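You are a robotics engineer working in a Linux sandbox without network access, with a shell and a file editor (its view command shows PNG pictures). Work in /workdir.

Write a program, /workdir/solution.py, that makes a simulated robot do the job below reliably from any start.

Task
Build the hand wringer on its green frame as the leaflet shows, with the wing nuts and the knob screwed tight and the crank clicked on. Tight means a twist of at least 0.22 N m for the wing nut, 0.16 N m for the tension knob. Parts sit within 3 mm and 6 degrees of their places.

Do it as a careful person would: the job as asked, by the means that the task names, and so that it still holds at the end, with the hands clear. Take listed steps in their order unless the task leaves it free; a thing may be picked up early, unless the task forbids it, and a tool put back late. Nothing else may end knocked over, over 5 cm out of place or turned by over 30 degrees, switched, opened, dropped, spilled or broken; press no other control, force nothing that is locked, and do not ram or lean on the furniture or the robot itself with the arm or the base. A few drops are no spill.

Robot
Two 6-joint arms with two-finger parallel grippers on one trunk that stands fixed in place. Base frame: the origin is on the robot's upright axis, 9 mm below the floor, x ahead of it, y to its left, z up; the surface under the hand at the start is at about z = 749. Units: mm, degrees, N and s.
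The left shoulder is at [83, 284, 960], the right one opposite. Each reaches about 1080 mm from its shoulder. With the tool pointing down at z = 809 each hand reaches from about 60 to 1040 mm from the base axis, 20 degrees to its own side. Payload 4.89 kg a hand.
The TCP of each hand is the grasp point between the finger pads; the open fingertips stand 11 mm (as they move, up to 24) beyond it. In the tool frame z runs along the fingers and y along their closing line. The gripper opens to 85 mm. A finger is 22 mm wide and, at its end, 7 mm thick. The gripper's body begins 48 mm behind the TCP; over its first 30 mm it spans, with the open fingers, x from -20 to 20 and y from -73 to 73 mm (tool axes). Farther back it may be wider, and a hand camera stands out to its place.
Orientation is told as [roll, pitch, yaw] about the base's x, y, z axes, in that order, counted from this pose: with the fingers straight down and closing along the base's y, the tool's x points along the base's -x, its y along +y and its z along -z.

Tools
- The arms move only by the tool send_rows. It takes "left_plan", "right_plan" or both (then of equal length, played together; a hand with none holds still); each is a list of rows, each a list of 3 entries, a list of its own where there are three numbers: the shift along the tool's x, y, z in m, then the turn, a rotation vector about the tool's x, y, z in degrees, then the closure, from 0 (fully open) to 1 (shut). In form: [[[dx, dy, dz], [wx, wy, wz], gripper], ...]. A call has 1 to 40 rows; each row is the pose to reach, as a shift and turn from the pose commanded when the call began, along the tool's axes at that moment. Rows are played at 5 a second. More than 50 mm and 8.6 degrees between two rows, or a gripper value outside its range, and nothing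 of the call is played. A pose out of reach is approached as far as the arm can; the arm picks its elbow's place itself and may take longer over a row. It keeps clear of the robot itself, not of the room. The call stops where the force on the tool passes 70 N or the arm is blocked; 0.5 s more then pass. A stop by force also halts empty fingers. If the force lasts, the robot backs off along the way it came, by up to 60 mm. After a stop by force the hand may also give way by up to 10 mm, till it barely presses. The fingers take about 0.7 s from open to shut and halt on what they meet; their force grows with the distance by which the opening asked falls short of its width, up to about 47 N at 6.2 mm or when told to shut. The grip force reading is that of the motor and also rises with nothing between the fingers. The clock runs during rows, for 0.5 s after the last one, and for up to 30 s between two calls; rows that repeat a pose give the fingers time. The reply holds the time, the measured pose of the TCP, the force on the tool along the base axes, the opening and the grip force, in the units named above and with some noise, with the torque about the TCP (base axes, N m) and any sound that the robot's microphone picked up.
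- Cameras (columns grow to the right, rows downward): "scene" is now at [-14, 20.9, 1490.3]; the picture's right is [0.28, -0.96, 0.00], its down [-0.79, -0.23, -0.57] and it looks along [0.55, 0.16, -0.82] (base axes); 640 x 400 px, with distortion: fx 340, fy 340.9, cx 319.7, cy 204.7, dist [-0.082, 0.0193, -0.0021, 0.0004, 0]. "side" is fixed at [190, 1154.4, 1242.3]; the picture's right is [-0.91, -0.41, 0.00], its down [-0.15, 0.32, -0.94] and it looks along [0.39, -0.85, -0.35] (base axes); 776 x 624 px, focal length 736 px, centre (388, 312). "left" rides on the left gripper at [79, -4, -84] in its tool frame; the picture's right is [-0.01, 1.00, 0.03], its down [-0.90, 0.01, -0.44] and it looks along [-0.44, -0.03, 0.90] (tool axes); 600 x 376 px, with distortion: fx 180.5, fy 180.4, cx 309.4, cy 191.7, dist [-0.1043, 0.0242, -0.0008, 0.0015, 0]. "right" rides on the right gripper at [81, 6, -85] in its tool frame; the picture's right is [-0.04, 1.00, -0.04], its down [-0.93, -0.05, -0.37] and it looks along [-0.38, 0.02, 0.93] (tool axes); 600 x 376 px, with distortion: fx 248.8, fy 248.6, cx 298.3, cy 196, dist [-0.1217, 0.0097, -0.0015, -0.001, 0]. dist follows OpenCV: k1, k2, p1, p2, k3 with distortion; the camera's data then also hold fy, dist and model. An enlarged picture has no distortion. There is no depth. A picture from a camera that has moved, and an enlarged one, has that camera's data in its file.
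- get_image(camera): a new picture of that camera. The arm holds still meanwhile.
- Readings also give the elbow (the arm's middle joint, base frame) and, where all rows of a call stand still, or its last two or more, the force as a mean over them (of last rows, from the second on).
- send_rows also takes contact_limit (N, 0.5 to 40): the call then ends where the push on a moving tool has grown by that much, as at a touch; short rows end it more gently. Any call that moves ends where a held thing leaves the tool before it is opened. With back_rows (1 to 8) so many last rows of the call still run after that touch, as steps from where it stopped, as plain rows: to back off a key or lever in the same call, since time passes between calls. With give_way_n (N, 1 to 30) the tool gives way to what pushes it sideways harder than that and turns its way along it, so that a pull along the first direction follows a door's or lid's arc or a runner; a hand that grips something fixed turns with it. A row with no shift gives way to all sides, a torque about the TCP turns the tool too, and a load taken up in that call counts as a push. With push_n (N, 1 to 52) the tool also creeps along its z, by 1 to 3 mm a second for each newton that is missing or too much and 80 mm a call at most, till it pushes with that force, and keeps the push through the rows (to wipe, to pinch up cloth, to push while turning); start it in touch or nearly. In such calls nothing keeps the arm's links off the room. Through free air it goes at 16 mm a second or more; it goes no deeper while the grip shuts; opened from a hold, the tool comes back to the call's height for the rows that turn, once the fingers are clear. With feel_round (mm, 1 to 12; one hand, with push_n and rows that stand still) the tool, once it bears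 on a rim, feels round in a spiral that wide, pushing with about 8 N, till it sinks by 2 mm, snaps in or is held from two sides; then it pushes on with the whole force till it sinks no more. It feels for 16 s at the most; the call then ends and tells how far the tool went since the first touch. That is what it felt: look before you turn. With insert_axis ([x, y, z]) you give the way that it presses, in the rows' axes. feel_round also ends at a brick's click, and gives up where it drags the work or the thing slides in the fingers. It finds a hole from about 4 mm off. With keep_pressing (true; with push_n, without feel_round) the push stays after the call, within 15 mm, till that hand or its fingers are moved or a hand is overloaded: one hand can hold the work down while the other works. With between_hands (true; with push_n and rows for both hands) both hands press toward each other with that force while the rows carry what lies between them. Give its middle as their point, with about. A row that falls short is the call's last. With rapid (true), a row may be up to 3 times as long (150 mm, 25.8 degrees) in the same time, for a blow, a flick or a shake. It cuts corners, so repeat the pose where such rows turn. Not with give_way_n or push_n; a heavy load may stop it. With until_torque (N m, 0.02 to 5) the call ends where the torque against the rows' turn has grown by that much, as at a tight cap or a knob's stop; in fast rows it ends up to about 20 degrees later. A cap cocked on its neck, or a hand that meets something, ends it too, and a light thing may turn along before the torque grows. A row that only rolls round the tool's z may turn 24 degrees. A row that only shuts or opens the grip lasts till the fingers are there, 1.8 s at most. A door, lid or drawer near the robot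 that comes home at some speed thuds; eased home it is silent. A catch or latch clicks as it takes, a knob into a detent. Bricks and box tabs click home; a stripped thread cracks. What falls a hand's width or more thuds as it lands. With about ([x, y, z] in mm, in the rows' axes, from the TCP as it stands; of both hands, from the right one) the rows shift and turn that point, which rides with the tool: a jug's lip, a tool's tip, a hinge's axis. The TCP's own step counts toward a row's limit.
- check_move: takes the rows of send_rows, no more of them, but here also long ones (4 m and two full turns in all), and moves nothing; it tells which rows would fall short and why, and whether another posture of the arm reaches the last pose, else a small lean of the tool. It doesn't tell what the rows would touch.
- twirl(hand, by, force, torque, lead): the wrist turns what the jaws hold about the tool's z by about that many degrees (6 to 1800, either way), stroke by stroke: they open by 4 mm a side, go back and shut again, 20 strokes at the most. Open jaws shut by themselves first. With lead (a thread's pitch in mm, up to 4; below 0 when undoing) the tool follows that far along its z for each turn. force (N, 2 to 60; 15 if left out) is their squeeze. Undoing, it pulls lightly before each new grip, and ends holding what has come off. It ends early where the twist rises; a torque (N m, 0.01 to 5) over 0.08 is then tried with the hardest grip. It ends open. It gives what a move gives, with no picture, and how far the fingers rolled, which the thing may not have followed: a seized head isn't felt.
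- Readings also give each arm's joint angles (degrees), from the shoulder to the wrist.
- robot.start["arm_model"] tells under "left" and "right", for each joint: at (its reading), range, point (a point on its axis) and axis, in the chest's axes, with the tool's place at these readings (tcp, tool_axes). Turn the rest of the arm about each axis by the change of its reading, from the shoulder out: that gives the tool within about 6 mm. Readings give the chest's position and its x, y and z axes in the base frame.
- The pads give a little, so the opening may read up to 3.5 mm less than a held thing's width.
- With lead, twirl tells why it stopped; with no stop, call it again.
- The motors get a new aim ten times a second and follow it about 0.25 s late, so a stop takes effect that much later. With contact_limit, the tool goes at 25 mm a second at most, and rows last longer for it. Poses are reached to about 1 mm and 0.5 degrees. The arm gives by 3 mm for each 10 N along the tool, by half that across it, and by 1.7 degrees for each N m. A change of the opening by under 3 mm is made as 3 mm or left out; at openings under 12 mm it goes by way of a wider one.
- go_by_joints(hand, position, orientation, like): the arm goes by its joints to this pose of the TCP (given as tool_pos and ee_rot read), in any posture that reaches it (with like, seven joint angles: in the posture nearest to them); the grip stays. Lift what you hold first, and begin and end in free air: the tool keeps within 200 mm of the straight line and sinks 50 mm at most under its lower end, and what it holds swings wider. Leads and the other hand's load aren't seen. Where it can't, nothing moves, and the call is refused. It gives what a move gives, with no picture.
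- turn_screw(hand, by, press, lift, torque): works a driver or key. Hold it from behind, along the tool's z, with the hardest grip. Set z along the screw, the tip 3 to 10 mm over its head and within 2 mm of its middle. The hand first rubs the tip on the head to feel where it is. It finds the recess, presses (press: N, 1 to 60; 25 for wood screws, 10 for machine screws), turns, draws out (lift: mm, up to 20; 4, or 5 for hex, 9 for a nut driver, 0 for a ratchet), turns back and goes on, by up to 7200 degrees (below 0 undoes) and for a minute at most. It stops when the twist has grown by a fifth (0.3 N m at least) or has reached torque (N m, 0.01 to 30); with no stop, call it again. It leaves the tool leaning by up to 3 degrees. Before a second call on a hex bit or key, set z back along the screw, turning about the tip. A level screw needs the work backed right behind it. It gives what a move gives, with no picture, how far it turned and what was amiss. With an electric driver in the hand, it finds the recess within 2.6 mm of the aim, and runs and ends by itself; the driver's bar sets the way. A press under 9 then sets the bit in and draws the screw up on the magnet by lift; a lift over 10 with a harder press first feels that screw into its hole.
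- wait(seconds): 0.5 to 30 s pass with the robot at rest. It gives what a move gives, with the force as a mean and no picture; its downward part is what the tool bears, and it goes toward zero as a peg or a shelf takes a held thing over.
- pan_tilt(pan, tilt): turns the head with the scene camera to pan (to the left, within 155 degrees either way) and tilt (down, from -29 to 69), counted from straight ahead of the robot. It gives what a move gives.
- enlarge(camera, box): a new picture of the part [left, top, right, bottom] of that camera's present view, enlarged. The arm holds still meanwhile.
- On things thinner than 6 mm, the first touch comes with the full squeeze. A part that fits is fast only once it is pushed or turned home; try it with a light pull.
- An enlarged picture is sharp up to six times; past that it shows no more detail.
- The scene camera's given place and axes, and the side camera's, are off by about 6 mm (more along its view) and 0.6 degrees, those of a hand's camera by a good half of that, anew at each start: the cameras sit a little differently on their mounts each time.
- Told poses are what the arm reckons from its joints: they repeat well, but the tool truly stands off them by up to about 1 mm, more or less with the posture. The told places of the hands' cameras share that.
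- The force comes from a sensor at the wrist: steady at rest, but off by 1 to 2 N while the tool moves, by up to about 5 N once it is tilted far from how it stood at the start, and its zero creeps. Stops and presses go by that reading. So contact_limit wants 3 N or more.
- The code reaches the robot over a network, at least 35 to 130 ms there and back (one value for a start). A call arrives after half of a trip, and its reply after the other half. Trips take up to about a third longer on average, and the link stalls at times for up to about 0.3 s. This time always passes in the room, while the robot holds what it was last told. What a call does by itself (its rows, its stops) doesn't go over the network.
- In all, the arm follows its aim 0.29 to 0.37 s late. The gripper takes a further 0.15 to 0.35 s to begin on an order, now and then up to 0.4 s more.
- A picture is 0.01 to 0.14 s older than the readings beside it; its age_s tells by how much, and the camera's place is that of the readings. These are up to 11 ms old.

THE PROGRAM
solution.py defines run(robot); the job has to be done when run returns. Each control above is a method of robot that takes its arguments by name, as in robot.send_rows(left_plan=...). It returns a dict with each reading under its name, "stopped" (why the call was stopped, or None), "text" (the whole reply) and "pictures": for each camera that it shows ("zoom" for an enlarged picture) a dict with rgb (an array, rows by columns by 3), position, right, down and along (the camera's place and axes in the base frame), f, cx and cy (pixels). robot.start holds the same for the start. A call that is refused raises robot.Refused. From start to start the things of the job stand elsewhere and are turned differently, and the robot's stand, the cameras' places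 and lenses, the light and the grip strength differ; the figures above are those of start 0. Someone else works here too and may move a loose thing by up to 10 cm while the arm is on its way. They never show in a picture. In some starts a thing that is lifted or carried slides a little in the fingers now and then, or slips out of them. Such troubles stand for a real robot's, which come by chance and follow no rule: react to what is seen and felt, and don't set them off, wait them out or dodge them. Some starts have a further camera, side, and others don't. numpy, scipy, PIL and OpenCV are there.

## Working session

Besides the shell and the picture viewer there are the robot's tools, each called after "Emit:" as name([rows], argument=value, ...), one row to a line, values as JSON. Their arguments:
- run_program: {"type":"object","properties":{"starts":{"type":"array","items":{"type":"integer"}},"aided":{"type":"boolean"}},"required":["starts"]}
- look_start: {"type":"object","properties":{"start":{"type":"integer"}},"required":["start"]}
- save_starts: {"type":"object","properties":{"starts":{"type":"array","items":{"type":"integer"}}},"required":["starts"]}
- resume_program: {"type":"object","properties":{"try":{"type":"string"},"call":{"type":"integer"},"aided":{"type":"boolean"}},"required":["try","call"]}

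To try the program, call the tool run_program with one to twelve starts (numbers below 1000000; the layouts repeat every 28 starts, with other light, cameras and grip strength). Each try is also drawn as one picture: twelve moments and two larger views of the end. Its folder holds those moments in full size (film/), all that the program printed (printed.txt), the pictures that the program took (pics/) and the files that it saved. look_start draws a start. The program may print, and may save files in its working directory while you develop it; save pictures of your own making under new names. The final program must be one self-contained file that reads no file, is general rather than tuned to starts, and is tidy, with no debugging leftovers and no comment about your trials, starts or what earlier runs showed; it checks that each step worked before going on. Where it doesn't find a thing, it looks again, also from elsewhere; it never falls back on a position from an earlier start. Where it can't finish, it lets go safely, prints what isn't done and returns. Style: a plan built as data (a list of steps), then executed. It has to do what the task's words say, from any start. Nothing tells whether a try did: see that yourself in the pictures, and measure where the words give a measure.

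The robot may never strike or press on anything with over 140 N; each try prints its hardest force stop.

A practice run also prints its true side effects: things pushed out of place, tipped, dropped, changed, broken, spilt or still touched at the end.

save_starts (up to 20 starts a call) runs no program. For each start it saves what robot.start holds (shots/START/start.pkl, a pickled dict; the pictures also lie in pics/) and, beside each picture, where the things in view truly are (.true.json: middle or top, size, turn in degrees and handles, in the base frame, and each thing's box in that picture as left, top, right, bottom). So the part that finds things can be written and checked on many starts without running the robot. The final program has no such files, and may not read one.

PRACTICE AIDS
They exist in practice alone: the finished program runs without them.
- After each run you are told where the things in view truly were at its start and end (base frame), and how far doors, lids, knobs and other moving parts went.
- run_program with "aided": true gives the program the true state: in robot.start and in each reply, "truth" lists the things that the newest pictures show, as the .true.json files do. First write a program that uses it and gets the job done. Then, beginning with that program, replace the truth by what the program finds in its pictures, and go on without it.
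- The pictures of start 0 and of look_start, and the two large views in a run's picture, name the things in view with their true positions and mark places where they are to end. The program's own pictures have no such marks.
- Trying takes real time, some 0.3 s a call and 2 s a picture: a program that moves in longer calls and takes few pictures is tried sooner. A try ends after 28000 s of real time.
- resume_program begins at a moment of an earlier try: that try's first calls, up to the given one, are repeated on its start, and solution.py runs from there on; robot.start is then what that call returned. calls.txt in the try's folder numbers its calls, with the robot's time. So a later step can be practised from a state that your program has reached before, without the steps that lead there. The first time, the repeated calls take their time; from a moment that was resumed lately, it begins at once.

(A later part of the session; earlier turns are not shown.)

```bash
cd /workdir/dev && cat p7_job.py
```

```text
# ---------------------------------------------------------------- the fitting of the parts

AROUND = tuple(shift(*turn(z=angle)[:3, 0] * radius)
               for radius, angles in ((1.1, (0, 180, 90, 270)), (1.6, (45, 225, 135, 315)), (2.4, range(0, 360, 60)))
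               for angle in angles)
LENGTHWISE = (shift(y=2), shift(y=-2), shift(x=1.2), shift(x=-1.2), turn(z=0.8), turn(z=-0.8), shift(y=4), shift(y=-4))


@dataclass
class Step:
    kind: Kind
    seat: np.ndarray          # the part's place, in the frame's axes
    entry: float              # how far from its place it comes to its guides
    put: str = "lower"        # the skill that puts it on
    secure: tuple = ()        # the skills that then make it fast
    back: tuple = (0, 0, 1)   # the direction from which it comes
    slide: float = 0.0        # how far it may be left to slide down its guides
    near: float = 2.2         # how near to its place it has to come before it meets something
    nudges: tuple = AROUND    # what to try where it catches on the way
    thread: float = 0.0       # how far above its place its thread begins
    twist: float = 0.0        # with which it is tight, N m


def pose_in_guides(pictures, step, seat, screens):
    """The best fit, with its support, of the step's part anywhere on its way to the seat."""
    shape, back = step.kind.shape, np.array(step.back)
    twists = [turn(*back * angle) for angle in range(0, 360 // len(step.kind.twins), 12)] if step.secure else [UPRIGHT]
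    tilts = [UPRIGHT] + [turn(*25 * axis) for axis in (X, -X, Y, -Y) if step.thread]
    guesses = sorted((seat @ shift(*back * way) @ twist @ tilt
                      for way in np.arange(0, step.entry + 6, 3) for twist in twists for tilt in tilts),
                     key=lambda pose: -sum(promise(picture, shape, inv(picture.pose) @ pose, screens) for picture in pictures))
    fits = [refine(pictures, shape, guess, (3, 3, 3, 6, 6, 6), reaches, screens, seat)
            for guess in [seat] + guesses[:5] for reaches in ((2, 1, 0.6), (8, 6, 4, 3, 2, 1, 0.6))]
    return max(fits, key=lambda fit: fit[1] * sum(evidence(picture, shape, fit[0], screens) for picture in pictures))


def is_home(step, pose):
    """Whether a part at this pose, in its seat's axes, is in its place, or is set to be made fast there."""
    shape, back = step.kind.shape, np.array(step.back)
    if step.secure:
        return np.linalg.norm(pose[:3, 3] * (back == 0)) < 2.5 and back @ pose[:3, :3] @ back > 0.99
    longest = np.eye(3)[np.argmax(shape.high - shape.low)]
    ends = [shape.centre + side * longest * (shape.high - shape.low) for side in pm(0.3)]
    return np.linalg.norm(apply(pose - UPRIGHT, ends if step.kind in (SPRING, *ROLLERS) else shape.corners), axis=1).max() < 3.2


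class Builder(Handler):
    def ways_down(self, step):
        """The ways to lower the part toward its seat, each with the height at which the hand must let go."""
        seat, ways, spare = self.frame.pose @ step.seat, [], self.of(step.kind, "loose")
        for arm, grasp in itertools.product(self.arms, step.kind.holds):
            reached = None
            for height in np.r_[step.entry + 60, np.arange(step.entry + 15, step.slide, -12), np.arange(step.slide, -1, -2)]:
                if not self.is_clear(arm, [lifted(seat, height) @ grasp.pose], grasp.opening, 2.0, skip=spare):
                    break
                reached = height
            if reached is not None and reached <= step.slide:
                cost = grasp.cost + reached / 7 + strain(arm, lifted(seat, reached) @ grasp.pose)
                ways.append(Way(cost, arm, grasp, lifted(seat, step.entry + 15), step.seat, reached))
        return ways

    def ways_along(self, kind, seats, path, ease=13):
        """The ways to hold the part in which it can be led along path(seat), each with the best seat for it."""
        ways = []
        for arm, grasp in itertools.product(self.arms, kind.holds):
            tools = [[self.frame.pose @ pose @ grasp.pose for pose in path(seat)] for seat in seats]
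            costs = [max(strain(arm, tool) for tool in way) for way in tools]
            for k in np.argsort(costs):
                if costs[k] < math.inf and self.is_clear(arm, tools[k], grasp.width + ease, 2.0, skip=self.of(kind, "loose")):
                    ways.append(Way(grasp.cost + costs[k], arm, grasp, tools[k][0] @ inv(grasp.pose), seats[k]))
                    break
        return ways

    def sight(self, arm, points):
        """Measures the load and the frame in one picture; returns the frame's pose as this hand sees it."""
        picture = self.measure_load(arm, [points])
        screens = self.screens(picture, arm, self.frame) + [(arm.load.thing.kind.shape, picture.tool @ arm.load.pose)]
        pose, support = refine([picture], FRAME.shape, self.frame.pose, (1, 1, 0.7, 0.05, 0.05, 0.1), (2, 1, 0.6), screens)
        say(" guide", support, six_of(inv(self.frame.pose) @ pose))
        return pose if support > 0.4 else self.frame.pose

    def feed(self, arm, step, seat, end, near):
        """Leads the load into its guides, from the entry toward the end (both are distances from the seat), till it
        meets something. Where that is not yet near, it is nudged, first the way that it was pushed aside, and tried
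        again. Returns the distance reached."""
        load, back, start = arm.load, np.array(step.back), step.entry + 4
        limit = 4.5 if load.thing.kind.shape.radius > 62 else 10

        def at(way):
            return load.tool_at(seat @ shift(*back * way) @ nudge)
        untried, best, yieldings = [UPRIGHT], math.inf, 0
        while untried:
            nudge, ways = untried.pop(0), [start]
            while ways[-1] > end:
                ways.append(max(end, ways[-1] - (5 if 30 < ways[-1] < step.entry - 10 else 1.8)))
            tools = [at(way) for way in ways[::4] if way > near]
            if apart(nudge, UPRIGHT)[0] > 4.5 or not self.is_clear(arm, tools, arm.gap, -1.0):
                continue
            arm.settle_at(at(start))
            arm.follow([at(way) for way in ways[1:]], contact_limit=limit)
            place = (inv(seat) @ arm.pose @ load.pose)[:3, 3]
            reached, aside = back @ place, (place - nudge[:3, 3]) * (back == 0)
            say(" feed", bool(arm.reply["stopped"]), six_of(inv(seat) @ arm.pose @ load.pose), aside, arm.force, arm.reply.get("heard"))
            if reached < near:
                return reached
            if reached < best - 2.2:
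                untried, best = [nudge @ further for further in step.nudges], reached
            if np.linalg.norm(aside) > 1 and yieldings < 4:
                untried, yieldings = [shift(*1.4 * aside) @ nudge] + untried, yieldings + 1
            start = min(start, reached + 4)
            arm.move(at(start), 5)
            self.measure_load(arm)
        arm.move(shift(*seat[:3, :3] @ back * (step.entry + 15 - start)) @ arm.aim, 10)
        raise Trouble("the %s does not go in as it is held" % step.kind.name)

    def sits(self, arm, thing, seat):
        """Whether the hand's camera shows the thing in this place."""
        shape = thing.kind.shape
        picture = arm.look(apply(seat, shape.corners))
        screens = self.screens(picture, arm, thing)
        ray = unit(apply(seat, shape.centre) - picture.pose[:3, 3])
        pose, support = refine([picture], shape, seat, (1, 1, 0.3, 0.3, 0.3, 0.5), (2.5, 1.5, 1, 0.6), screens, seat,
                               shake=thing.kind in ROLLERS)
        off = np.linalg.norm(np.cross(apply(pose - seat, shape.corners), ray), axis=1).max()
        say(" seated", support, off, six_of(inv(seat) @ pose), truth(self, thing, seat))
        case("seated", self, arm, picture, thing, seat, pose)
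        on_a_rib = thing.kind is PAN and (pose - seat)[2, 3] > 0.6
        if support < 0.6 - thing.kind.ragged or off > 3 or on_a_rib:
            return False
        thing.pose = seat
        return True

    def shows(self, arm, thing, step):
        return (self.stands if step.thread else self.sits)(arm, thing, self.frame.pose @ step.seat)

    def confirm(self, arm, thing, step):
        if not self.shows(arm, thing, step):
            thing.state = "lost"
            raise Trouble("the %s does not show in its place" % thing.kind.name)

    def lower(self, step):
        """Lowers a part into its guides, from above."""
        way = self.fetch(step.kind, self.ways_down(step))
        arm, load, seat = way.arm, way.arm.load, self.frame.pose @ step.seat
        say("==", step.kind.name, arm.name, way.grasp.cost, "release at", way.release)
        self.bring(arm, way.goal)
        mouth = apply(lifted(seat, step.entry - 15), step.kind.shape.corners)
        seen = self.sight(arm, mouth + np.sign(mouth - mouth.mean(0)) * 15) @ step.seat
        reached = self.feed(arm, step, seen, way.release or -2, step.slide + 14 if way.release else step.near)
        self.let_go(arm, "fitted", max(50, step.entry + 20 - reached))
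        self.confirm(arm, load.thing, step)

    def start(self, step):
        """Sets a nut or a screw on its thread, and turns it till the thread has caught."""
        def path(seat):
            return [lifted(seat, step.entry + 15)] + [lifted(seat, step.thread - 2) @ turn(z=-a) for a in (0, 25, 50)]
        way = self.fetch(step.kind, self.ways_along(step.kind, [step.seat @ spin for spin in spins(20)], path))
        arm, load = way.arm, way.arm.load
        say("==", step.kind.name, arm.name, way.grasp.cost, lean_and_yaw(self.frame.pose @ way.seat @ way.grasp.pose))
        self.bring(arm, way.goal)
        seat = self.sight(arm, apply(self.frame.pose @ step.seat, box(pm(40), pm(40), (-10, step.entry)))) @ way.seat
        reached = self.feed(arm, step, seat, step.thread - 5, step.thread + 3)
        arm.follow([load.tool_at(lifted(seat, reached - 1.5) @ turn(z=-angle)) for angle in range(0, 51, 5)])
        say(" turned", six_of(inv(seat) @ arm.pose @ load.pose), arm.force, arm.torque)
        self.let_go(arm, "fitted")

    def stands(self, arm, thing, seat):
        """Whether the hand's camera shows the nut or screw on the thread over this seat; if so, its pose is measured."""
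        shape = thing.kind.shape
        picture = arm.look(apply(seat, box(pm(20), pm(20), (shape.high[2] - 20, shape.high[2] + 8))))
        screens = self.screens(picture, arm, thing)
        guesses = sorted((lifted(seat, height) @ turn(z=angle)
                          for height in range(0, 18, 3) for angle in range(0, 360 // len(thing.kind.twins), 10)),
                         key=lambda pose: promise(picture, shape, inv(picture.pose) @ pose, screens[-1:]))
        pose, support = max((refine([picture], shape, guess, (0.5, 0.5, 3, 0.1, 0.1, 8), (3, 2, 1, 0.6), screens)
                             for guess in guesses[-4:]), key=lambda fit: fit[1])
        say(" seen", support, six_of(inv(seat) @ pose), truth(self, thing, pose))
        case("gauge", self, arm, picture, thing, thing.pose, pose)
        if support < 0.5 or np.linalg.norm((pose - seat)[:2, 3]) > 4:
            return False
        thing.pose = pose
        return True

    def way_over(self, thing, arms):
        """The arm that best gets over a nut or a screw, and its tool's poses on the way down, with the wrist wound up."""
        choices = []
        for arm, twin in itertools.product(arms, thing.kind.twins):
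            tool = thing.pose @ twin @ thing.kind.wrench.pose
            path = [eased(arm, lifted(tool, height), 4 + height / 4) for height in (45, 25, 0)]
            if all(strain(arm, pose) < math.inf for pose in path):
                course, spin, _ = arm.posture(path[-1])
                choices.append((apart(tool, path[0])[1] - arm.side * course / 30 - spin / 1000, arm, path))
        if not choices:
            raise Trouble("no hand gets over the " + thing.kind.name)
        return min(choices, key=lambda choice: choice[0])[1:]

    def tighten(self, step, thing):
        """Turns a nut or a screw down, stroke by stroke, till the wrist feels well over the twist that it needs."""
        kind, seat = step.kind, self.frame.pose @ step.seat
        grasp, period = kind.wrench, 360 / len(kind.twins)

        def height():
            return thing.pose[2, 3] - seat[2, 3]
        thing.pose = lifted(seat, height()) @ turn(z=heading((inv(seat) @ thing.pose)[:3, 0]))
        arm, path = self.way_over(thing, self.arms)
        self.go(arm, path[0], grasp.opening)
        self.confirm(arm, thing, step)
        arm, path = self.way_over(thing, [arm])
        self.go(arm, path[1])
        if arm.feel_to(path[2], 7, 5):
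            raise Trouble("the fingers do not get round the " + kind.name)
        def st(n): say(n,six_of(inv(seat)@arm.pose@inv(grasp.pose))[:3],'F',arm.force,'T',arm.torque[2]-rest,'gap',arm.gap,arm.spin)      # dev
        for stroke in range(20):
            rest, angle = arm.torque[2], arm.spin + 135
            arm.set_gap(0)
            slow = height() - kind.pitch * angle / 360 < 1.5
            seated = arm.roll(angle, 6 if slow else 22.5, kind.pitch, until_torque=0.1)
            if seated or not stroke: st(" turn %d" % stroke)      # dev
            while seated and arm.torque[2] - rest < 1.55 * step.twist and arm.spin > -168:
                arm.roll(2)
                st(" more")      # dev
            tight = arm.torque[2] - rest >= 1.55 * step.twist
            thing.pose = arm.aim @ inv(grasp.pose)
            arm.set_gap(grasp.opening)
            if tight:
                break
            arm.roll(-period * ((168 - arm.spin) // period))
            if stroke % 4 == 1:
                self.confirm(arm, thing, step)
                arm.settle_at(lifted(arm.aim, (thing.pose @ grasp.pose - arm.aim)[2, 3]))
        arm.move(eased(arm, lifted(arm.aim, 50), 15), 15, settle=1)
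        self.confirm(arm, thing, step)
        if not tight or height() > 3.5:
            raise Trouble("the %s is not screwed down" % kind.name)

    def hook_on(self, step):
        """Hooks a board onto its pegs aslant, as the rollers leave no room for the hand, and lets it sink flat."""
        def ways(approach):
            return self.ways_along(step.kind, [lifted(step.seat, step.entry) @ turn(y=slant) for slant in range(18, 30, 2)],
                                   lambda seat: (lifted(seat, 8) @ shift(z=approach), lifted(seat, 8), lifted(seat, -3)), 6)
        way = self.fetch(step.kind, ways(40) + [replace(way, cost=way.cost + 3) for way in ways(18)])
        arm, load = way.arm, way.arm.load
        say("==", step.kind.name, arm.name, way.grasp.cost, round(math.degrees(math.acos(way.seat[2, 2]))))
        self.bring(arm, way.goal)
        seat = self.sight(arm, apply(self.frame.pose @ step.seat, step.kind.shape.corners)) @ way.seat
        arm.feel_to(load.tool_at(lifted(seat, 8)), 6, 5)
        arm.settle_at(load.tool_at(lifted(seat, 4)))
        arm.feel_to(load.tool_at(lifted(seat, -5)), 4, 1)
        say(" touch", bool(arm.reply["stopped"]), (arm.pose @ load.pose - seat)[:3, 3] @ self.frame.pose[:3, :3], six_of(inv(seat) @ arm.pose @ load.pose)[3:], arm.force, arm.torque)
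        self.let_go(arm, "fitted", 70, 6)
        if not self.shows(arm, load.thing, step):
            self.press_down(step, load.thing)

    def prod(self, thing, spots, push):
        """Brings a hand's shut fingertips 30 mm before one of the spots; returns the arm and the tool's pose at the spot."""
        turns = [turn(*unit(np.cross(-Z, push) + 0.001 * turn(z=way)[:3, 0]) * lean) @ turn(z=spin) @ DOWN if push[2] else
                 turn(*push * way) @ turn(*np.cross(-Z, push) * lean) @ turn(z=spin) @ DOWN
                 for way in ((0, 45, 90, 135, 180, 225, 270, 315) if push[2] else (0, -25, 25))
                 for lean in ((15, 30, 45) if push[2] else (35, 45, 52))
                 for spin in heading(self.frame.pose[:3, 0]) + np.array((90, -90))]
        tools = [(arm, shift(*spot) @ T @ shift(z=-fingertip(0))) for arm in self.arms for spot in spots for T in turns]
        for arm, tool in sorted(tools, key=lambda choice: strain(*choice)):
            approach = [shift(*push * -way) @ backed(tool, back) for way, back in ((18, 0), (30, 0), (30, 25), (30, 50))]
            if strain(arm, tool) < math.inf and self.is_clear(arm, [tool], 0, 3, skip=[thing]) \
                    and self.is_clear(arm, approach, 0, 2):
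                arm.set_gap(0)
                if self.way_to(arm, shift(*push * -30) @ tool):
                    self.go(arm, shift(*push * -30) @ tool)
                    return arm, tool
        raise Trouble("no hand gets at the " + thing.kind.name)

    def press_down(self, step, thing):
        """Presses a board flat onto its brackets."""
        seat = self.frame.pose @ step.seat
        arm, tool = self.prod(thing, apply(seat, [(-8, 0, 14), (-8, 30, 14), (-8, -30, 14)]), -Z)
        arm.feel_to(lifted(tool, -5), 8, 2)
        say(" pressed", apply(inv(seat) @ arm.pose, gripper(0).corners)[:, 2].min() - 12, arm.force, lean_and_yaw(tool))
        arm.move(lifted(tool, 30), 10)
        arm.retreat()
        self.confirm(arm, thing, step)

    def find_turn(self, thing, shape, seat, angles):
        """The pose of a shape of the thing that is turned by about one of these angles round the grey roller's axis."""
        poses = [seat @ turn(y=angle) for angle in angles]
        views = [(arm, tool) for arm in self.arms
                 for tool in self.viewpoints(arm, apply(seat, shape.centre * Y), 185 + shape.radius, (20, 35, 50))]
        for arm, tool in sorted(views, key=lambda v: apply(inv(seat) @ v[1], v[0].mount[:3, 3])[1] + 10 * strain(*v))[:3]:
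            self.go(arm, tool, FULL_GAP)
            picture = arm.look(np.vstack([apply(pose, shape.corners) for pose in poses]))
            screens = self.screens(picture, arm, thing)
            pose, support = max((refine([picture], shape, pose, (0.7, 1, 0.7, 0.1, 6, 0.1), (2, 1.2, 0.7, 0.4), screens, seat)
                                 for pose in poses), key=lambda fit: fit[1])
            say(" square", support, six_of(inv(seat) @ pose))
            dbg("square", picture, [(shape, pose)])
            if support > 0.5:
                return pose
        raise Trouble("it does not show how the %s is turned" % thing.kind.name)

    def slide_on(self, step):
        """Slides the crank onto the square, whichever way that is turned."""
        square = self.find_turn(self.of(GREY)[0], SQUARE, self.frame.pose @ step.seat, range(-45, 45, 10))
        seats = [inv(self.frame.pose) @ square @ turn(y=angle) for angle in range(0, 360, 90)]
        way = self.fetch(step.kind, self.ways_along(step.kind, seats, lambda seat: [seat @ shift(y=-y) for y in (40, 20, 0)]))
        say("==", step.kind.name, way.arm.name, way.grasp.cost, six_of(way.seat))
        self.bring(way.arm, way.goal)
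        self.measure_load(way.arm)
        self.feed(way.arm, step, self.frame.pose @ way.seat, 0, 8)
        self.let_go(way.arm, "fitted")

    def press_on(self, step, thing):
        """Pushes on the crank's hub till it clicks, or till it has borne more than any click takes."""
        seat = self.frame.pose @ step.seat
        push = seat[:3, 1] * [1, 1, 0]
        arm, tool = self.prod(thing, apply(seat, [(0, -31, 0)]), push)
        arm.feel_to(tool, 5, 2)
        for _ in range(18):
            home = any(sound in str(arm.reply.get("heard")) for sound in ("snap", "click")) or -arm.force @ push > 52
            if home or (arm.pose - tool)[:3, 3] @ push > 10:
                break
            arm.move(shift(*push * 1.8) @ arm.aim, settle=2)
        short = (tool - arm.pose)[:3, 3] @ push
        say(" pushed", home, short, arm.force, arm.reply.get("heard"))
        arm.move(shift(*push * -30) @ tool, 5)
        arm.retreat()
        dbg("pressed", arm.look(apply(seat, box(pm(70), (-80, 0), pm(70)))))
        if not home or short > 0.5:
            thing.state = "lost"
            raise Trouble("the crank did not click on")

    def way_round(self, thing, points, push):
        """Brings a hand over the first of the points; returns the arm, and the tool's poses that lead the foremost
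        corner of its shut fingertips along them and then away."""
        choices = []
        for out, lean, spin in itertools.product((15, 30, 45), (0, -15, 15, -30), (0, 180)):
            tool = turn(z=heading(self.frame.pose[:3, 0])) @ turn(y=lean) @ turn(x=out) @ turn(z=spin) @ DOWN
            corner = max(apply(tool, box(pm(11), pm(7), (fingertip(0),))), key=lambda point: point @ push)
            path = [shift(*point - corner) @ tool for point in points]
            away = [lifted(path[-5], height) for height in (0, 20, 40, 60, 80)]
            choices += [(strain(arm, path[0]) + strain(arm, path[-1]), arm, path, away) for arm in self.arms]
        for cost, arm, path, away in sorted(choices, key=lambda choice: choice[0]):
            if cost < math.inf and self.is_clear(arm, [lifted(path[0], 25)] + path + away, 0, 8, skip=[thing]):
                arm.set_gap(0)
                if self.way_to(arm, lifted(path[0], 25)):
                    self.go(arm, lifted(path[0], 25))
                    return arm, path, away
        raise Trouble("no hand gets at the " + thing.kind.name)

    def wind_down(self, step, thing):
        """Pushes the crank's handle round till its arm hangs down, as in the leaflet; beyond that if it springs back."""
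        hanging, side, beyond = self.frame.pose @ step.seat @ turn(y=90), 0, 0
        for pushes in range(8):
            thing.pose = self.find_turn(thing, CRANK.shape, hanging, range(0, 360, 4))
            angle = six_of(inv(hanging) @ thing.pose)[4]
            if abs(angle) < 2.2 + pushes / 2:
                return
            side, beyond = np.sign(angle), min(beyond + abs(angle), 15) * (angle * side > 0)
            angles = np.linspace(angle + 15 * side, -beyond * side, int((abs(angle) + beyond) / 4) + 6)
            arm, path, away = self.way_round(thing, [apply(hanging @ turn(y=a), (58, -55, -13 * side)) for a in angles],
                                             side * hanging[:3, 2] - Z)
            stuck = arm.follow(between(arm.aim, path[0], 5) + path[1:], settle=1, contact_limit=25)
            say(" wound", beyond, stuck, (arm.pose - path[-1])[:3, 3], arm.force, arm.reply.get("heard"), lean_and_yaw(path[0]))
            arm.follow(between(arm.aim, lifted(arm.aim, 80), 20) if stuck else away, settle=1)
        raise Stubborn("the crank is on, but does not come to hang down")

    def is_at(self, thing, step, within=30):
        off = (thing.pose - self.frame.pose @ step.seat)[:3, 3]
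        return thing.kind is step.kind and np.linalg.norm(off * [1, 1, 0.2]) < within and off[2] > -25

    def account_for(self, thing, step):
        """Looks for a thing that is not where it should be: in the step's guides if it was near them, then on the table."""
        kind, seat = thing.kind, self.frame.pose @ step.seat
        space = np.vstack([apply(seat @ shift(*way * np.array(step.back)), kind.shape.corners) for way in (0, step.entry)])
        stops = self.round_trip(replace(thing, pose=seat), 3, thing) if self.is_at(thing, step, 80) else ()
        pictures = [arm.look(space) for arm in stops]
        pose, support = pose_in_guides(pictures, step, seat, self.screens(None, but=thing)) if pictures else (seat, 0)
        if pictures: say(" in guides", support, six_of(inv(seat) @ pose), truth(self, thing, pose))      # dev
        if pictures: dbg_guides(self, pictures, thing, pose)      # dev
        self.things.remove(thing)
        try:
            in_guides = support > 0.7 - kind.ragged \
                or (not self.find_again(kind, thing.centre) and support > 0.55 - kind.ragged)
        except Trouble:
            self.things.append(thing)
            raise
        if in_guides and is_home(step, inv(seat) @ pose):
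            self.things.append(Thing(kind, pose if step.secure else seat, "fitted"))
        elif in_guides:
            self.things.append(Thing(kind, pose, caught=max(45, step.entry + 15 - (pose - seat)[2, 3])))

    def perform(self, step):
        """Does one step; after trouble it looks how things now stand, and tries again. Returns whether it is done."""
        def placed():
            return [thing for thing in self.of(step.kind, "fitted") if self.is_at(thing, step)]
        troubles = []
        for arm in self.arms:
            arm.barred.clear()
        while len(troubles) < 14 and sum(isinstance(trouble, Stubborn) for trouble in troubles) < 2:
            try:
                for arm in self.arms if troubles else ():
                    self.free_hand(arm)
                for thing in [thing for thing in self.things if thing.state == "lost"]:
                    self.account_for(thing, step)
                if not placed():
                    getattr(self, step.put)(step)
                for skill, thing in itertools.product(step.secure, placed()):
                    getattr(self, skill)(step, thing)
                if placed():
                    return True
                raise Trouble("it is not in its place")
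            except Exception as trouble:
                print("Fitting the %s: %s." % (step.kind.name, trouble))
                if not isinstance(trouble, Trouble): say("BUG", __import__("traceback").format_exc())      # dev
                troubles.append(trouble)
        return False

    def finish(self):
        """Sets down what is still held, and takes both hands away."""
        for action in (self.free_hand, self.leave_load, lambda arm: self.go(arm, None)):
            for arm in self.arms:
                try:
                    action(arm)
                except Exception as trouble:
                    print("Clearing the %s hand: %s." % (arm.name, trouble))


ENDS = (POST_Y, -POST_Y)
PLAN = [
    Step(PAN, shift(z=8), entry=76, near=1.3, nudges=LENGTHWISE),
    *[Step(PALE, shift(0, y, SLOT_FLOOR), entry=140, slide=74) for y in ENDS],
    Step(GREY, shift(z=GREY_AXIS), entry=126, nudges=LENGTHWISE),
    Step(WHITE, shift(z=WHITE_AXIS), entry=80.5, nudges=(turn(y=7), *LENGTHWISE, turn(y=-7))),
    *[Step(DARK, shift(0, y, 128.3), entry=70, slide=24) for y in ENDS],
    *[Step(SPRING, shift(0, y, 151), entry=47) for y in ENDS],
    Step(BAR, shift(z=BAR_TOP - 12), entry=19, nudges=LENGTHWISE),
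    Step(GUARD, shift(0, 133.7, 50), entry=106,
         nudges=(*AROUND[2:4], UPRIGHT, *AROUND[:8], turn(z=1.5), turn(z=-1.5), *AROUND[8:])),
    Step(BRIDGE, shift(z=POST_TOP), entry=29, nudges=(*AROUND[:4], turn(z=0.8), turn(z=-0.8), *AROUND[4:])),
    *[Step(NUT, shift(x, y, BRIDGE_TOP), entry=16.3, put="start", secure=("tighten",), thread=7.5, twist=0.22)
      for x, y in STUDS],
    Step(KNOB, shift(z=BAR_TOP), entry=27, put="start", secure=("tighten",), thread=6, twist=0.16),
    *[Step(BOARD, turn(z=side) @ shift(60, 0, 80), entry=11.3, put="hook_on") for side in (180, 0)],
    Step(CRANK, shift(0, -120.5, GREY_AXIS), entry=18.5, put="slide_on", secure=("press_on", "wind_down"), back=(0, -1, 0),
         nudges=(*(turn(x=90) @ nudge @ turn(x=-90) for nudge in AROUND), turn(y=5), turn(y=-5)))]


def run(robot):
    robot = Counted(robot)      # dev
    builder, steps = Builder(robot), list(PLAN)
    try:
        builder.survey()
        surveyed(builder)      # dev
        while steps and builder.perform(steps[0]):
            say("DONE", steps[0].kind.name, robot._n, robot._clock, round(time.time() - T0), round(time.process_time()))
            save_state(builder, len(steps))      # dev
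            steps.pop(0)
    except Exception as trouble:
        print("Looking round: %s." % trouble)
    builder.finish()
    print("Not finished: %s." % ", ".join(step.kind.name for step in steps) if steps else "The wringer is built.")
```

```bash
cd /workdir/dev && cat p3_robot.py p5_world.py
```

```text
# ---------------------------------------------------------------- the arms and cameras

class Trouble(Exception):
    """Something did not go as it should; the step looks again and retries."""


class Stubborn(Trouble):
    """Trouble that has outlasted many tries, as when a part is nowhere to be seen."""


DOWN = turn(y=180)
SCATTER = np.diag([0.3, 0.3, 0.3, 0.2, 0.2, 0.2]) ** 2


def upright_tool(x, y, z, yaw=0.0):
    return shift(x, y, z) @ turn(z=yaw) @ DOWN


def between(A, B, length=40.0, angle=7.5):
    """Poses in even steps from A (left out) to B."""
    d = six_of(inv(A) @ B)
    n = max(1, math.ceil(np.linalg.norm(d[:3]) / length), math.ceil(np.linalg.norm(d[3:]) / angle))
    return [A @ motion(d * k / n) for k in range(1, n + 1)]


def enlarged(robot, camera, view, points, margin):
    """An enlarged picture of the part of the view that holds the points."""
    near = np.atleast_2d(points)
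    near = near[(near - view.pose[:3, 3]) @ view.pose[:3, 2] > 25]
    size = np.array([view.width, view.height], float)
    uv = np.clip(view.project(near), 0, size) if len(near) else np.array([[0, 0], size])
    pad = margin * view.scale(near.mean(0)) if len(near) else 0
    half = size / 2 * np.clip(((np.ptp(uv, axis=0) + 2 * pad) / size).max(), 1 / 6, 1)
    if half[0] > 0.42 * size[0]:
        return robot.get_image(camera=camera)["pictures"][camera]
    middle = np.clip((uv.min(0) + uv.max(0)) / 2, half, size - half)
    return robot.enlarge(camera=camera, box=[int(v) for v in np.r_[middle - half, middle + half]])["pictures"]["zoom"]


class Arm:
    def __init__(self, robot, name):
        self.robot, self.name = robot, name
        self.side = 1 if name == "left" else -1
        model = robot.start["arm_model"][name]
        point, axis = np.array(model["point"]) + robot.start["chest position"], np.array(model["axis"])
        across, wrist = axis[1], point[6] + axis[6] * ((point[5] - point[6]) @ axis[6])
        self.shoulder = np.r_[point[0, :2], point[1, 2]]
        self.upper, self.fore, self.knuckle = (np.linalg.norm(np.cross(b - a, across)) for a, b in
                                               ((point[1], point[3]), (point[3], point[4]), (point[4], wrist)))
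        self.offset = (wrist - point[0]) @ across
        self.hand = np.linalg.norm(np.array(model["tcp"]) + robot.start["chest position"] - wrist)
        self.sense = -np.sign(axis[6] @ (np.array(model["tcp"]) + robot.start["chest position"] - wrist))
        self.closure, self.load = 0.0, None
        self.barred = []          # places beyond which the wrist did not get
        self.leeway = 0           # by how much it may go beyond what is easy for it
        self.read(robot.start)
        self.aim, self.doubt = self.pose, 0.05 * SCATTER
        self.view = Picture(robot.start["pictures"][name])
        self.dazzled = (self.view.rgb.max(2) > 250).mean() > 0.3      # its camera shows outlines, but no true colours
        self.told_mount = inv(self.pose) @ self.view.pose
        self.mount = self.told_mount.copy()

    def read(self, reply):
        self.pose = shift(*reply[self.name + "_tool_pos"])
        self.pose[:3, :3] = Rotation.from_euler("xyz", reply[self.name + "_ee_rot"], degrees=True).as_matrix() @ DOWN[:3, :3]
        self.gap = reply[self.name + "_finger_gap"]
        self.force = np.array(reply[self.name + "_contact_force"])
        self.torque = np.array(reply[self.name + "_wrist_torque"])
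        self.spin = self.sense * reply[self.name + "_joint angles"][-1]
        self.reply = reply
        return reply

    def posture(self, tool):
        """For a pose of the tool: the arm's heading, the wrist's spin and points along the arm's last links,
        or None where the arm cannot take it with ease."""
        z = tool[:3, 2]
        wrist = tool[:3, 3] - self.hand * z
        span = wrist - self.shoulder
        if math.hypot(*span[:2]) < abs(self.offset) + 60 or (wrist[0] < 230 - self.leeway and abs(wrist[1]) < 300) \
                or any(np.linalg.norm(wrist - point) < 45 - self.leeway for point in self.barred):
            return None
        course = math.atan2(span[1], span[0]) - math.asin(self.offset / math.hypot(*span[:2]))
        ahead = np.array([math.cos(course), math.sin(course), 0])
        across = np.array([-ahead[1], ahead[0], 0])
        if abs(z @ across) > 0.93 + self.leeway / 3000:
            return None
        link = unit(np.cross(z, across))
        knuckle = wrist - self.knuckle * link
        r, h = (knuckle - self.shoulder) @ ahead, knuckle[2] - self.shoulder[2]
        cosine = (r * r + h * h - self.upper ** 2 - self.fore ** 2) / (2 * self.upper * self.fore)
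        if not -0.88 - self.leeway / 3000 < cosine < 0.975 + min(self.leeway, 45) / 3000:
            return None
        bend = math.acos(cosine)
        lean = math.atan2(r, h) - math.atan2(self.fore * math.sin(bend), self.upper + self.fore * cosine)
        pitch = math.degrees(lean + bend + math.atan2(link[2], link @ ahead))
        spin = math.degrees(math.atan2(-np.cross(link, tool[:3, 0]) @ -z, -link @ tool[:3, 0]))
        if not -55 < pitch < 262:
            return None
        elbow = self.shoulder + self.upper * (math.sin(lean) * ahead + math.cos(lean) * Z)
        forearm = knuckle - self.offset * across
        outward = -np.sign(self.offset) * across
        links = ((wrist + 45 * z, wrist - 20 * z), (wrist, knuckle - 20 * link),
                 (knuckle, forearm + 25 * outward), (forearm, elbow))
        links = np.vstack([np.linspace(a, b, 2 + int(np.linalg.norm(a - b) / 35)) for a, b in links])
        if np.linalg.norm(links[:, :2] - self.shoulder[:2] * [1, -1], axis=1).min() < 300 - self.leeway:
            return None
        return math.degrees(course), spin, links

    def reckon(self, aim, doubt=0.0, at_rest=True):
        """Rows count from the commanded pose, which is not told: it is tracked, and drawn toward the measured one."""
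        step = inv(self.aim) @ aim
        carry = np.kron(np.eye(2), step[:3, :3].T)
        carry[:3, 3:] = step[:3, :3].T @ np.cross(np.radians(step[:3, 3]), np.eye(3))
        self.aim, self.doubt = aim, carry @ self.doubt @ carry.T + (doubt + 0.003) * SCATTER
        miss = six_of(inv(aim) @ self.pose)
        if np.linalg.norm(miss[:3]) > 12: say("  MISS", self.robot._n, miss, at_rest, self.force, self.reply[self.name + "_joint angles"])      # dev
        if at_rest and np.linalg.norm(self.force[:2]) < 4 and abs(self.force[2]) < 9:
            if miss @ np.linalg.solve(self.doubt + SCATTER, miss) > 40:
                self.doubt += 20 * SCATTER
            gain = self.doubt @ np.linalg.inv(self.doubt + SCATTER)
            self.aim, self.doubt = aim @ motion(gain @ miss), self.doubt - gain @ self.doubt

    def halted(self, expected):
        """Whether the last call stopped early, as it might. Any other stop is trouble, and so is a load that is gone."""
        stopped = self.reply["stopped"] or ""
        if self.load and (self.gap < self.load.gap - 4 or "left the tool" in stopped):
            say("  SLIP", self.robot._n, stopped[:60], self.gap, self.load.gap, self.pose[:3, 3], self.pose[:3, 3] - self.load.thing.centre)      # dev
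            raise Trouble("the %s slipped from the fingers" % self.load.thing.kind.name)
        if stopped and not expected:
            raise Trouble(stopped)
        return bool(stopped)

    def follow(self, poses, gap=None, settle=0, **stops):
        """Plays the poses, as rows; returns whether one of the stops ended them."""
        if gap is not None:
            self.closure = float(np.clip(1 - gap / FULL_GAP, 0, 1))
        poses = list(poses) + [poses[-1]] * settle
        while poses:
            back, rows = inv(self.aim), []
            for pose in poses[:40]:
                d = six_of(back @ pose)
                if np.linalg.norm(d[3:]) > 165:
                    break
                rows.append([(d[:3] / 1000).tolist(), d[3:].tolist(), self.closure])
            if self.read(self.robot.send_rows(**{self.name + "_plan": rows}, **stops))["stopped"]:
                line = [T for a, b in zip([self.aim] + poses, poses[:len(rows)]) for T in between(a, b, 0.5, 0.5)]
                self.reckon(min(line, key=lambda T: sum(apart(T, self.pose))), 2)
            else:
                self.reckon(poses[len(rows) - 1], at_rest=len(rows) == len(poses))
            if self.halted(stops):
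                return True
            if sum(apart(self.pose, poses[len(rows) - 1])) > 40:
                self.barred.append(self.pose[:3, 3] - self.hand * self.pose[:3, 2])
                self.reckon(self.pose, 2)
                raise Trouble("the %s arm fell short" % self.name)
            poses = poses[len(rows):]
            if poses:
                poses = between(self.aim, poses[0], 48, 8.4) + poses[1:]
        return False

    def move(self, goal, length=40.0, angle=7.5, **options):
        return self.follow(between(self.aim, goal, length, angle), **options)

    def settle_at(self, goal):
        """Goes gently to a nearby pose, exactly if it is in free air."""
        for _ in range(3):
            if self.move(goal, 5, 2, settle=1, contact_limit=12) or apart(self.pose, goal)[0] < 0.7:
                break

    def feel_to(self, goal, limit=6.0, length=3.0):
        """Goes straight to the pose, slowly; returns whether the tool met something on the way."""
        return self.move(goal, length, 1.5, contact_limit=limit)

    def roll(self, angle, step=22.5, pitch=0.0, **stops):
        """Turns the tool about its own axis, along a thread of that pitch; returns whether a stop ended the turn."""
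        count = max(1, math.ceil(abs(angle) / step))
        for turns in np.array_split(np.full(count, angle / count), math.ceil(count / 40)):
            before = self.spin
            rows = [[[0, 0, pitch * a / 360e3], [0, 0, a], self.closure] for a in turns.cumsum().tolist()]
            stopped = self.read(self.robot.send_rows(**{self.name + "_plan": rows}, **stops))["stopped"]
            done = before - self.spin if stopped else turns.sum()
            self.reckon(self.aim @ shift(z=pitch * done / 360) @ turn(z=done), 2 if stopped else 0)
            if self.halted(stops):
                return True
        return False

    def retreat(self, length=50):
        """Draws the hand back along its fingers, as far as the arm goes with ease."""
        poses = between(self.aim, self.aim @ shift(z=-length), 15)
        self.follow(poses[:2] + list(itertools.takewhile(self.posture, poses[2:])), settle=1)

    def set_gap(self, gap):
        self.follow([self.aim], gap)

    def look(self, points, margin=12.0):
        self.view.pose = self.pose @ self.mount
        data = enlarged(self.robot, self.name, self.view, points, margin)
        tool = camera_pose(data) @ inv(self.told_mount)
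        return Picture(data, tool @ self.mount, tool)

    def screen(self, picture):
        return gripper(round(min(max(self.gap, 0), FULL_GAP)), False), picture.tool


# ---------------------------------------------------------------- what stands where, and the ways between

@dataclass(eq=False)
class Thing:
    kind: Kind
    pose: np.ndarray
    state: str = "loose"      # or "held", "lost", "fitted", "fixed"
    caught: float = 0.0       # how far it has to be lifted to come out of its guides

    @property
    def corners(self):
        return apply(self.pose, self.kind.shape.corners)

    @property
    def centre(self):
        return apply(self.pose, self.kind.shape.centre)


@dataclass
class Load:
    thing: Thing
    grasp: Grasp
    pose: np.ndarray          # of the thing, in the tool's axes
    gap: float = 0.0

    def tool_at(self, pose):
        """The tool's pose that brings the thing to this pose."""
        spin = heading((self.grasp.pose @ self.pose)[:3, 0]) if self.thing.kind.round else 0
        return pose @ turn(z=spin) @ inv(self.pose)


def lifted(pose, height):
    return shift(z=height) @ pose


def backed(tool, length):
    return tool @ shift(z=-length)


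def lean_and_yaw(tool):
    """The tool's orientation as a lean from straight down, after a turn about the upright."""
    axis = np.cross(-Z, tool[:3, 2])
    lean = unit(axis) * math.degrees(math.atan2(np.linalg.norm(axis), -tool[2, 2]))
    return lean, heading(-(turn(*-lean) @ tool)[:3, 0])


def eased(arm, tool, most):
    """The tool's pose, leaned about its fingertips by as little as brings it within reach."""
    tips, axis = shift(*apply(tool, 15 * Z)), unit(np.cross(tool[:3, 3] - arm.shoulder, Z))
    leaned = (tips @ turn(*axis * angle) @ inv(tips) @ tool for angle in np.arange(0, most, 0.5))
    return next((pose for pose in leaned if arm.posture(pose)), tool)


BENCH_HEIGHT = 745.0      # a first guess, till the frame is found
ROOM_BEHIND = 350.0       # how far the arms may go beyond the frame's middle, toward the wall
MOST_LEEWAY = 70


class World:
    LINK_RADIUS = 62.0

    def __init__(self, robot):
        self.robot = robot
        self.arms = [Arm(robot, "left"), Arm(robot, "right")]
        self.things = []
        self.frame = None
        self.area = None          # points that span the part of the table which is in use
        self.misses = []          # the tools' poses at which the fingers got no hold

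    @property
    def table(self):
        return self.frame.pose[2, 3] if self.frame else BENCH_HEIGHT

    def of(self, kind, state=None):
        return [thing for thing in self.things if thing.kind is kind and state in (None, thing.state)]

    def screens(self, picture, arm=None, but=None):
        """What may hide a thing in this picture."""
        near = [(t.kind.shape, t.pose) for t in self.things if t is not but and t.state != "held"]
        return near + ([arm.screen(picture)] if arm else [])

    def clearance(self, arm, tool, gap, load=None, skip=(), limit=25.0, floor=True):
        """How far the hand, its arm and its load keep from everything, up to the limit; None if out of reach."""
        posture = arm.posture(tool)
        if posture is None:
            return None
        links = posture[2]
        bodies = [(gripper(round(gap)), tool)] + ([(load.thing.kind.shape, tool @ load.pose)] if load else [])
        corners = [apply(pose, shape.corners) for shape, pose in bodies]
        if floor:
            limit = min(limit, min(points[:, 2].min() for points in corners) - self.table + 1)
        limit = min(limit, links[:, 2].min() - self.LINK_RADIUS - self.table)
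        if self.frame:
            back = self.frame.pose[:3, 0]
            farthest = max((corners[0] @ back).max(), (links @ back).max() + self.LINK_RADIUS)
            limit = min(limit, self.frame.pose[:3, 3] @ back + ROOM_BEHIND - farthest)
        for thing in self.things:
            if thing.state != "held" and thing not in skip and not (load and thing is load.thing):
                for shape, pose in bodies:
                    limit = distance(shape, pose, thing.kind.shape, thing.pose, limit)
                near = links[np.linalg.norm(links - thing.centre, axis=1) < thing.kind.shape.radius + 80]
                if len(near):
                    skin = apply(thing.pose, thing.kind.shape.skin[::3])
                    limit = min(limit, np.linalg.norm(near[:, None] - skin, axis=2).min() - self.LINK_RADIUS,
                                -thing.kind.shape.depth(apply(inv(thing.pose), near)).max() + 25)
        return limit

    def is_clear(self, arm, tools, gap, margin, **more):
        for tool in tools:
            room = self.clearance(arm, tool, gap, limit=margin, **more)
            if room is None or room < margin:
                return False
        return True

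    def sweep(self, arm, A, B, height):
        """Up from A to the height, across to over B and down; the wrist keeps away from its stop."""
        (lean_a, yaw_a), (lean_b, yaw_b) = lean_and_yaw(A), lean_and_yaw(B)
        ends = [arm.posture(T) for T in (A, B)]
        yaw_a, yaw_b = (yaw if end is None else end[0] + end[1] + wrap(yaw - end[0] - end[1])
                        for yaw, end in zip((yaw_a, yaw_b), ends))
        a, b = np.r_[A[:2, 3], max(height, A[2, 3]), lean_a, yaw_a], np.r_[B[:2, 3], max(height, B[2, 3]), lean_b, yaw_b]
        n = max(1, math.ceil(np.linalg.norm((b - a)[:3]) / 40),
                math.ceil((np.linalg.norm(lean_b - lean_a) + abs(yaw_b - yaw_a)) / 8))
        across = [shift(*v[:3]) @ turn(*v[3:6]) @ turn(z=v[6]) @ DOWN for v in np.linspace(a, b, n + 1)]
        rise = between(A, across[0]) if height > A[2, 3] + 0.5 else []
        sink = between(across[-1], B) if height > B[2, 3] + 0.5 else []
        return rise, across, sink

    def straight_route(self, arm, A, B, gap, load):
        """A low, clear way for the tool up from A, straight across and down to B, or None."""
        room = [self.clearance(arm, T, gap, load) for T in (A, B)]
        if room[1] is None or (room[0] is None and arm.leeway < MOST_LEEWAY):
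            return None
        room = [-99 if r is None else min(r - 1.5, 12) for r in room]
        margin = max(room) if np.linalg.norm((A - B)[:2, 3]) > 80 else min(room)
        low, high = sorted((A[2, 3], B[2, 3]))

        @functools.lru_cache(None)
        def free_above(end, height):
            return room[end] == -99 or self.is_clear(arm, [lifted((A, B)[end], height)], gap, min(room[end], 2.5), load=load)
        for height in np.r_[np.arange(high, max(high + 1, self.table + 480), 30), np.arange(high - 50, low - 50, -50)]:
            rise, across, sink = self.sweep(arm, A, B, height)
            postures = [arm.posture(T) for T in across[1:]]
            spun = [posture[1] for posture in postures if posture]
            halves = [T for a, b in zip(across[:-1], across[1:]) for T in between(a, b, 21, 4.2)]
            if all(postures) and np.abs(spun).max() < 174 and (np.abs(np.diff(spun)) < 60).all() \
                    and all(free_above(end, h) for end in (0, 1) for h in range(15, int(height - (A, B)[end][2, 3]) + 1, 15)) \
                    and self.is_clear(arm, halves[:-1], gap, margin, load=load):
                return rise + across[1:] + sink
        return None

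    def route(self, arm, A, B, gap, load=None):
        """A clear way from A to B, if need be with a step away from the frame or round by the robot's side; or None."""
        way, outward = self.straight_route(arm, A, B, gap, load), self.frame.pose[:3, 0] if self.frame else X
        if way or arm.posture(B) is None:
            return way
        asides = [shift(*outward * length) @ T for length in (-35, 35, -70, 70) for T in (A, B)]
        rounds = [upright_tool(x, arm.side * y, self.table + 350) for x, y in ((470, 250), (400, 60), (560, 480))]
        overs = [eased(arm, upright_tool(*T[:2, 3], self.table + height, lean_and_yaw(T)[1]), 40)
                 for height in (310, 370) for T in (A, B)]
        for via in [backed(A, 60), backed(B, 60)] + overs + asides[:4] + rounds + asides[4:]:
            first = self.is_clear(arm, [via], gap, 4, load=load) and self.straight_route(arm, A, via, gap, load)
            second = first and self.straight_route(arm, via, B, gap, load)
            if second:
                return first + second
        return None

    def way_to(self, arm, goal, gap=None):
        """A clear way from where the hand is, if need be one that is less easy for the arm; or None."""
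        way = None
        for leeway in (0, 15, 35, MOST_LEEWAY):
            arm.leeway = leeway
            way = way or self.route(arm, arm.aim, goal, max(arm.gap, gap or 0, 0), arm.load)
        arm.leeway = 0
        return way

    def park_pose(self, arm):
        return upright_tool(330, arm.side * 740, self.table + 380, arm.side * 45)

    def go(self, arm, goal, gap=None):
        """Takes the tool to the goal, with the other arm out of the way."""
        other = self.arms[1 - self.arms.index(arm)]
        if goal is not None and apart(other.pose, self.park_pose(other))[0] > 20:
            self.go(other, None)
        goal = self.park_pose(arm) if goal is None else goal
        roomy = self.way_to(arm, goal, gap)
        way = roomy or self.way_to(arm, goal)
        if way is None:
            raise Trouble("no clear way for the %s arm" % arm.name)
        wrist = backed(goal, arm.hand)[:3, 3]
        try:
            arm.follow(way, gap if roomy else None, settle=2)
        except Trouble as trouble:
            arm.barred += [wrist] * ("blocked" in str(trouble))
            raise
        if not roomy:
            arm.set_gap(gap)
        if 3 < apart(arm.pose, goal)[0] < 60:
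            arm.settle_at(goal)
        if apart(arm.pose, goal)[0] > 8:
            arm.barred.append(wrist)
            raise Trouble("the %s arm fell short" % arm.name)
```

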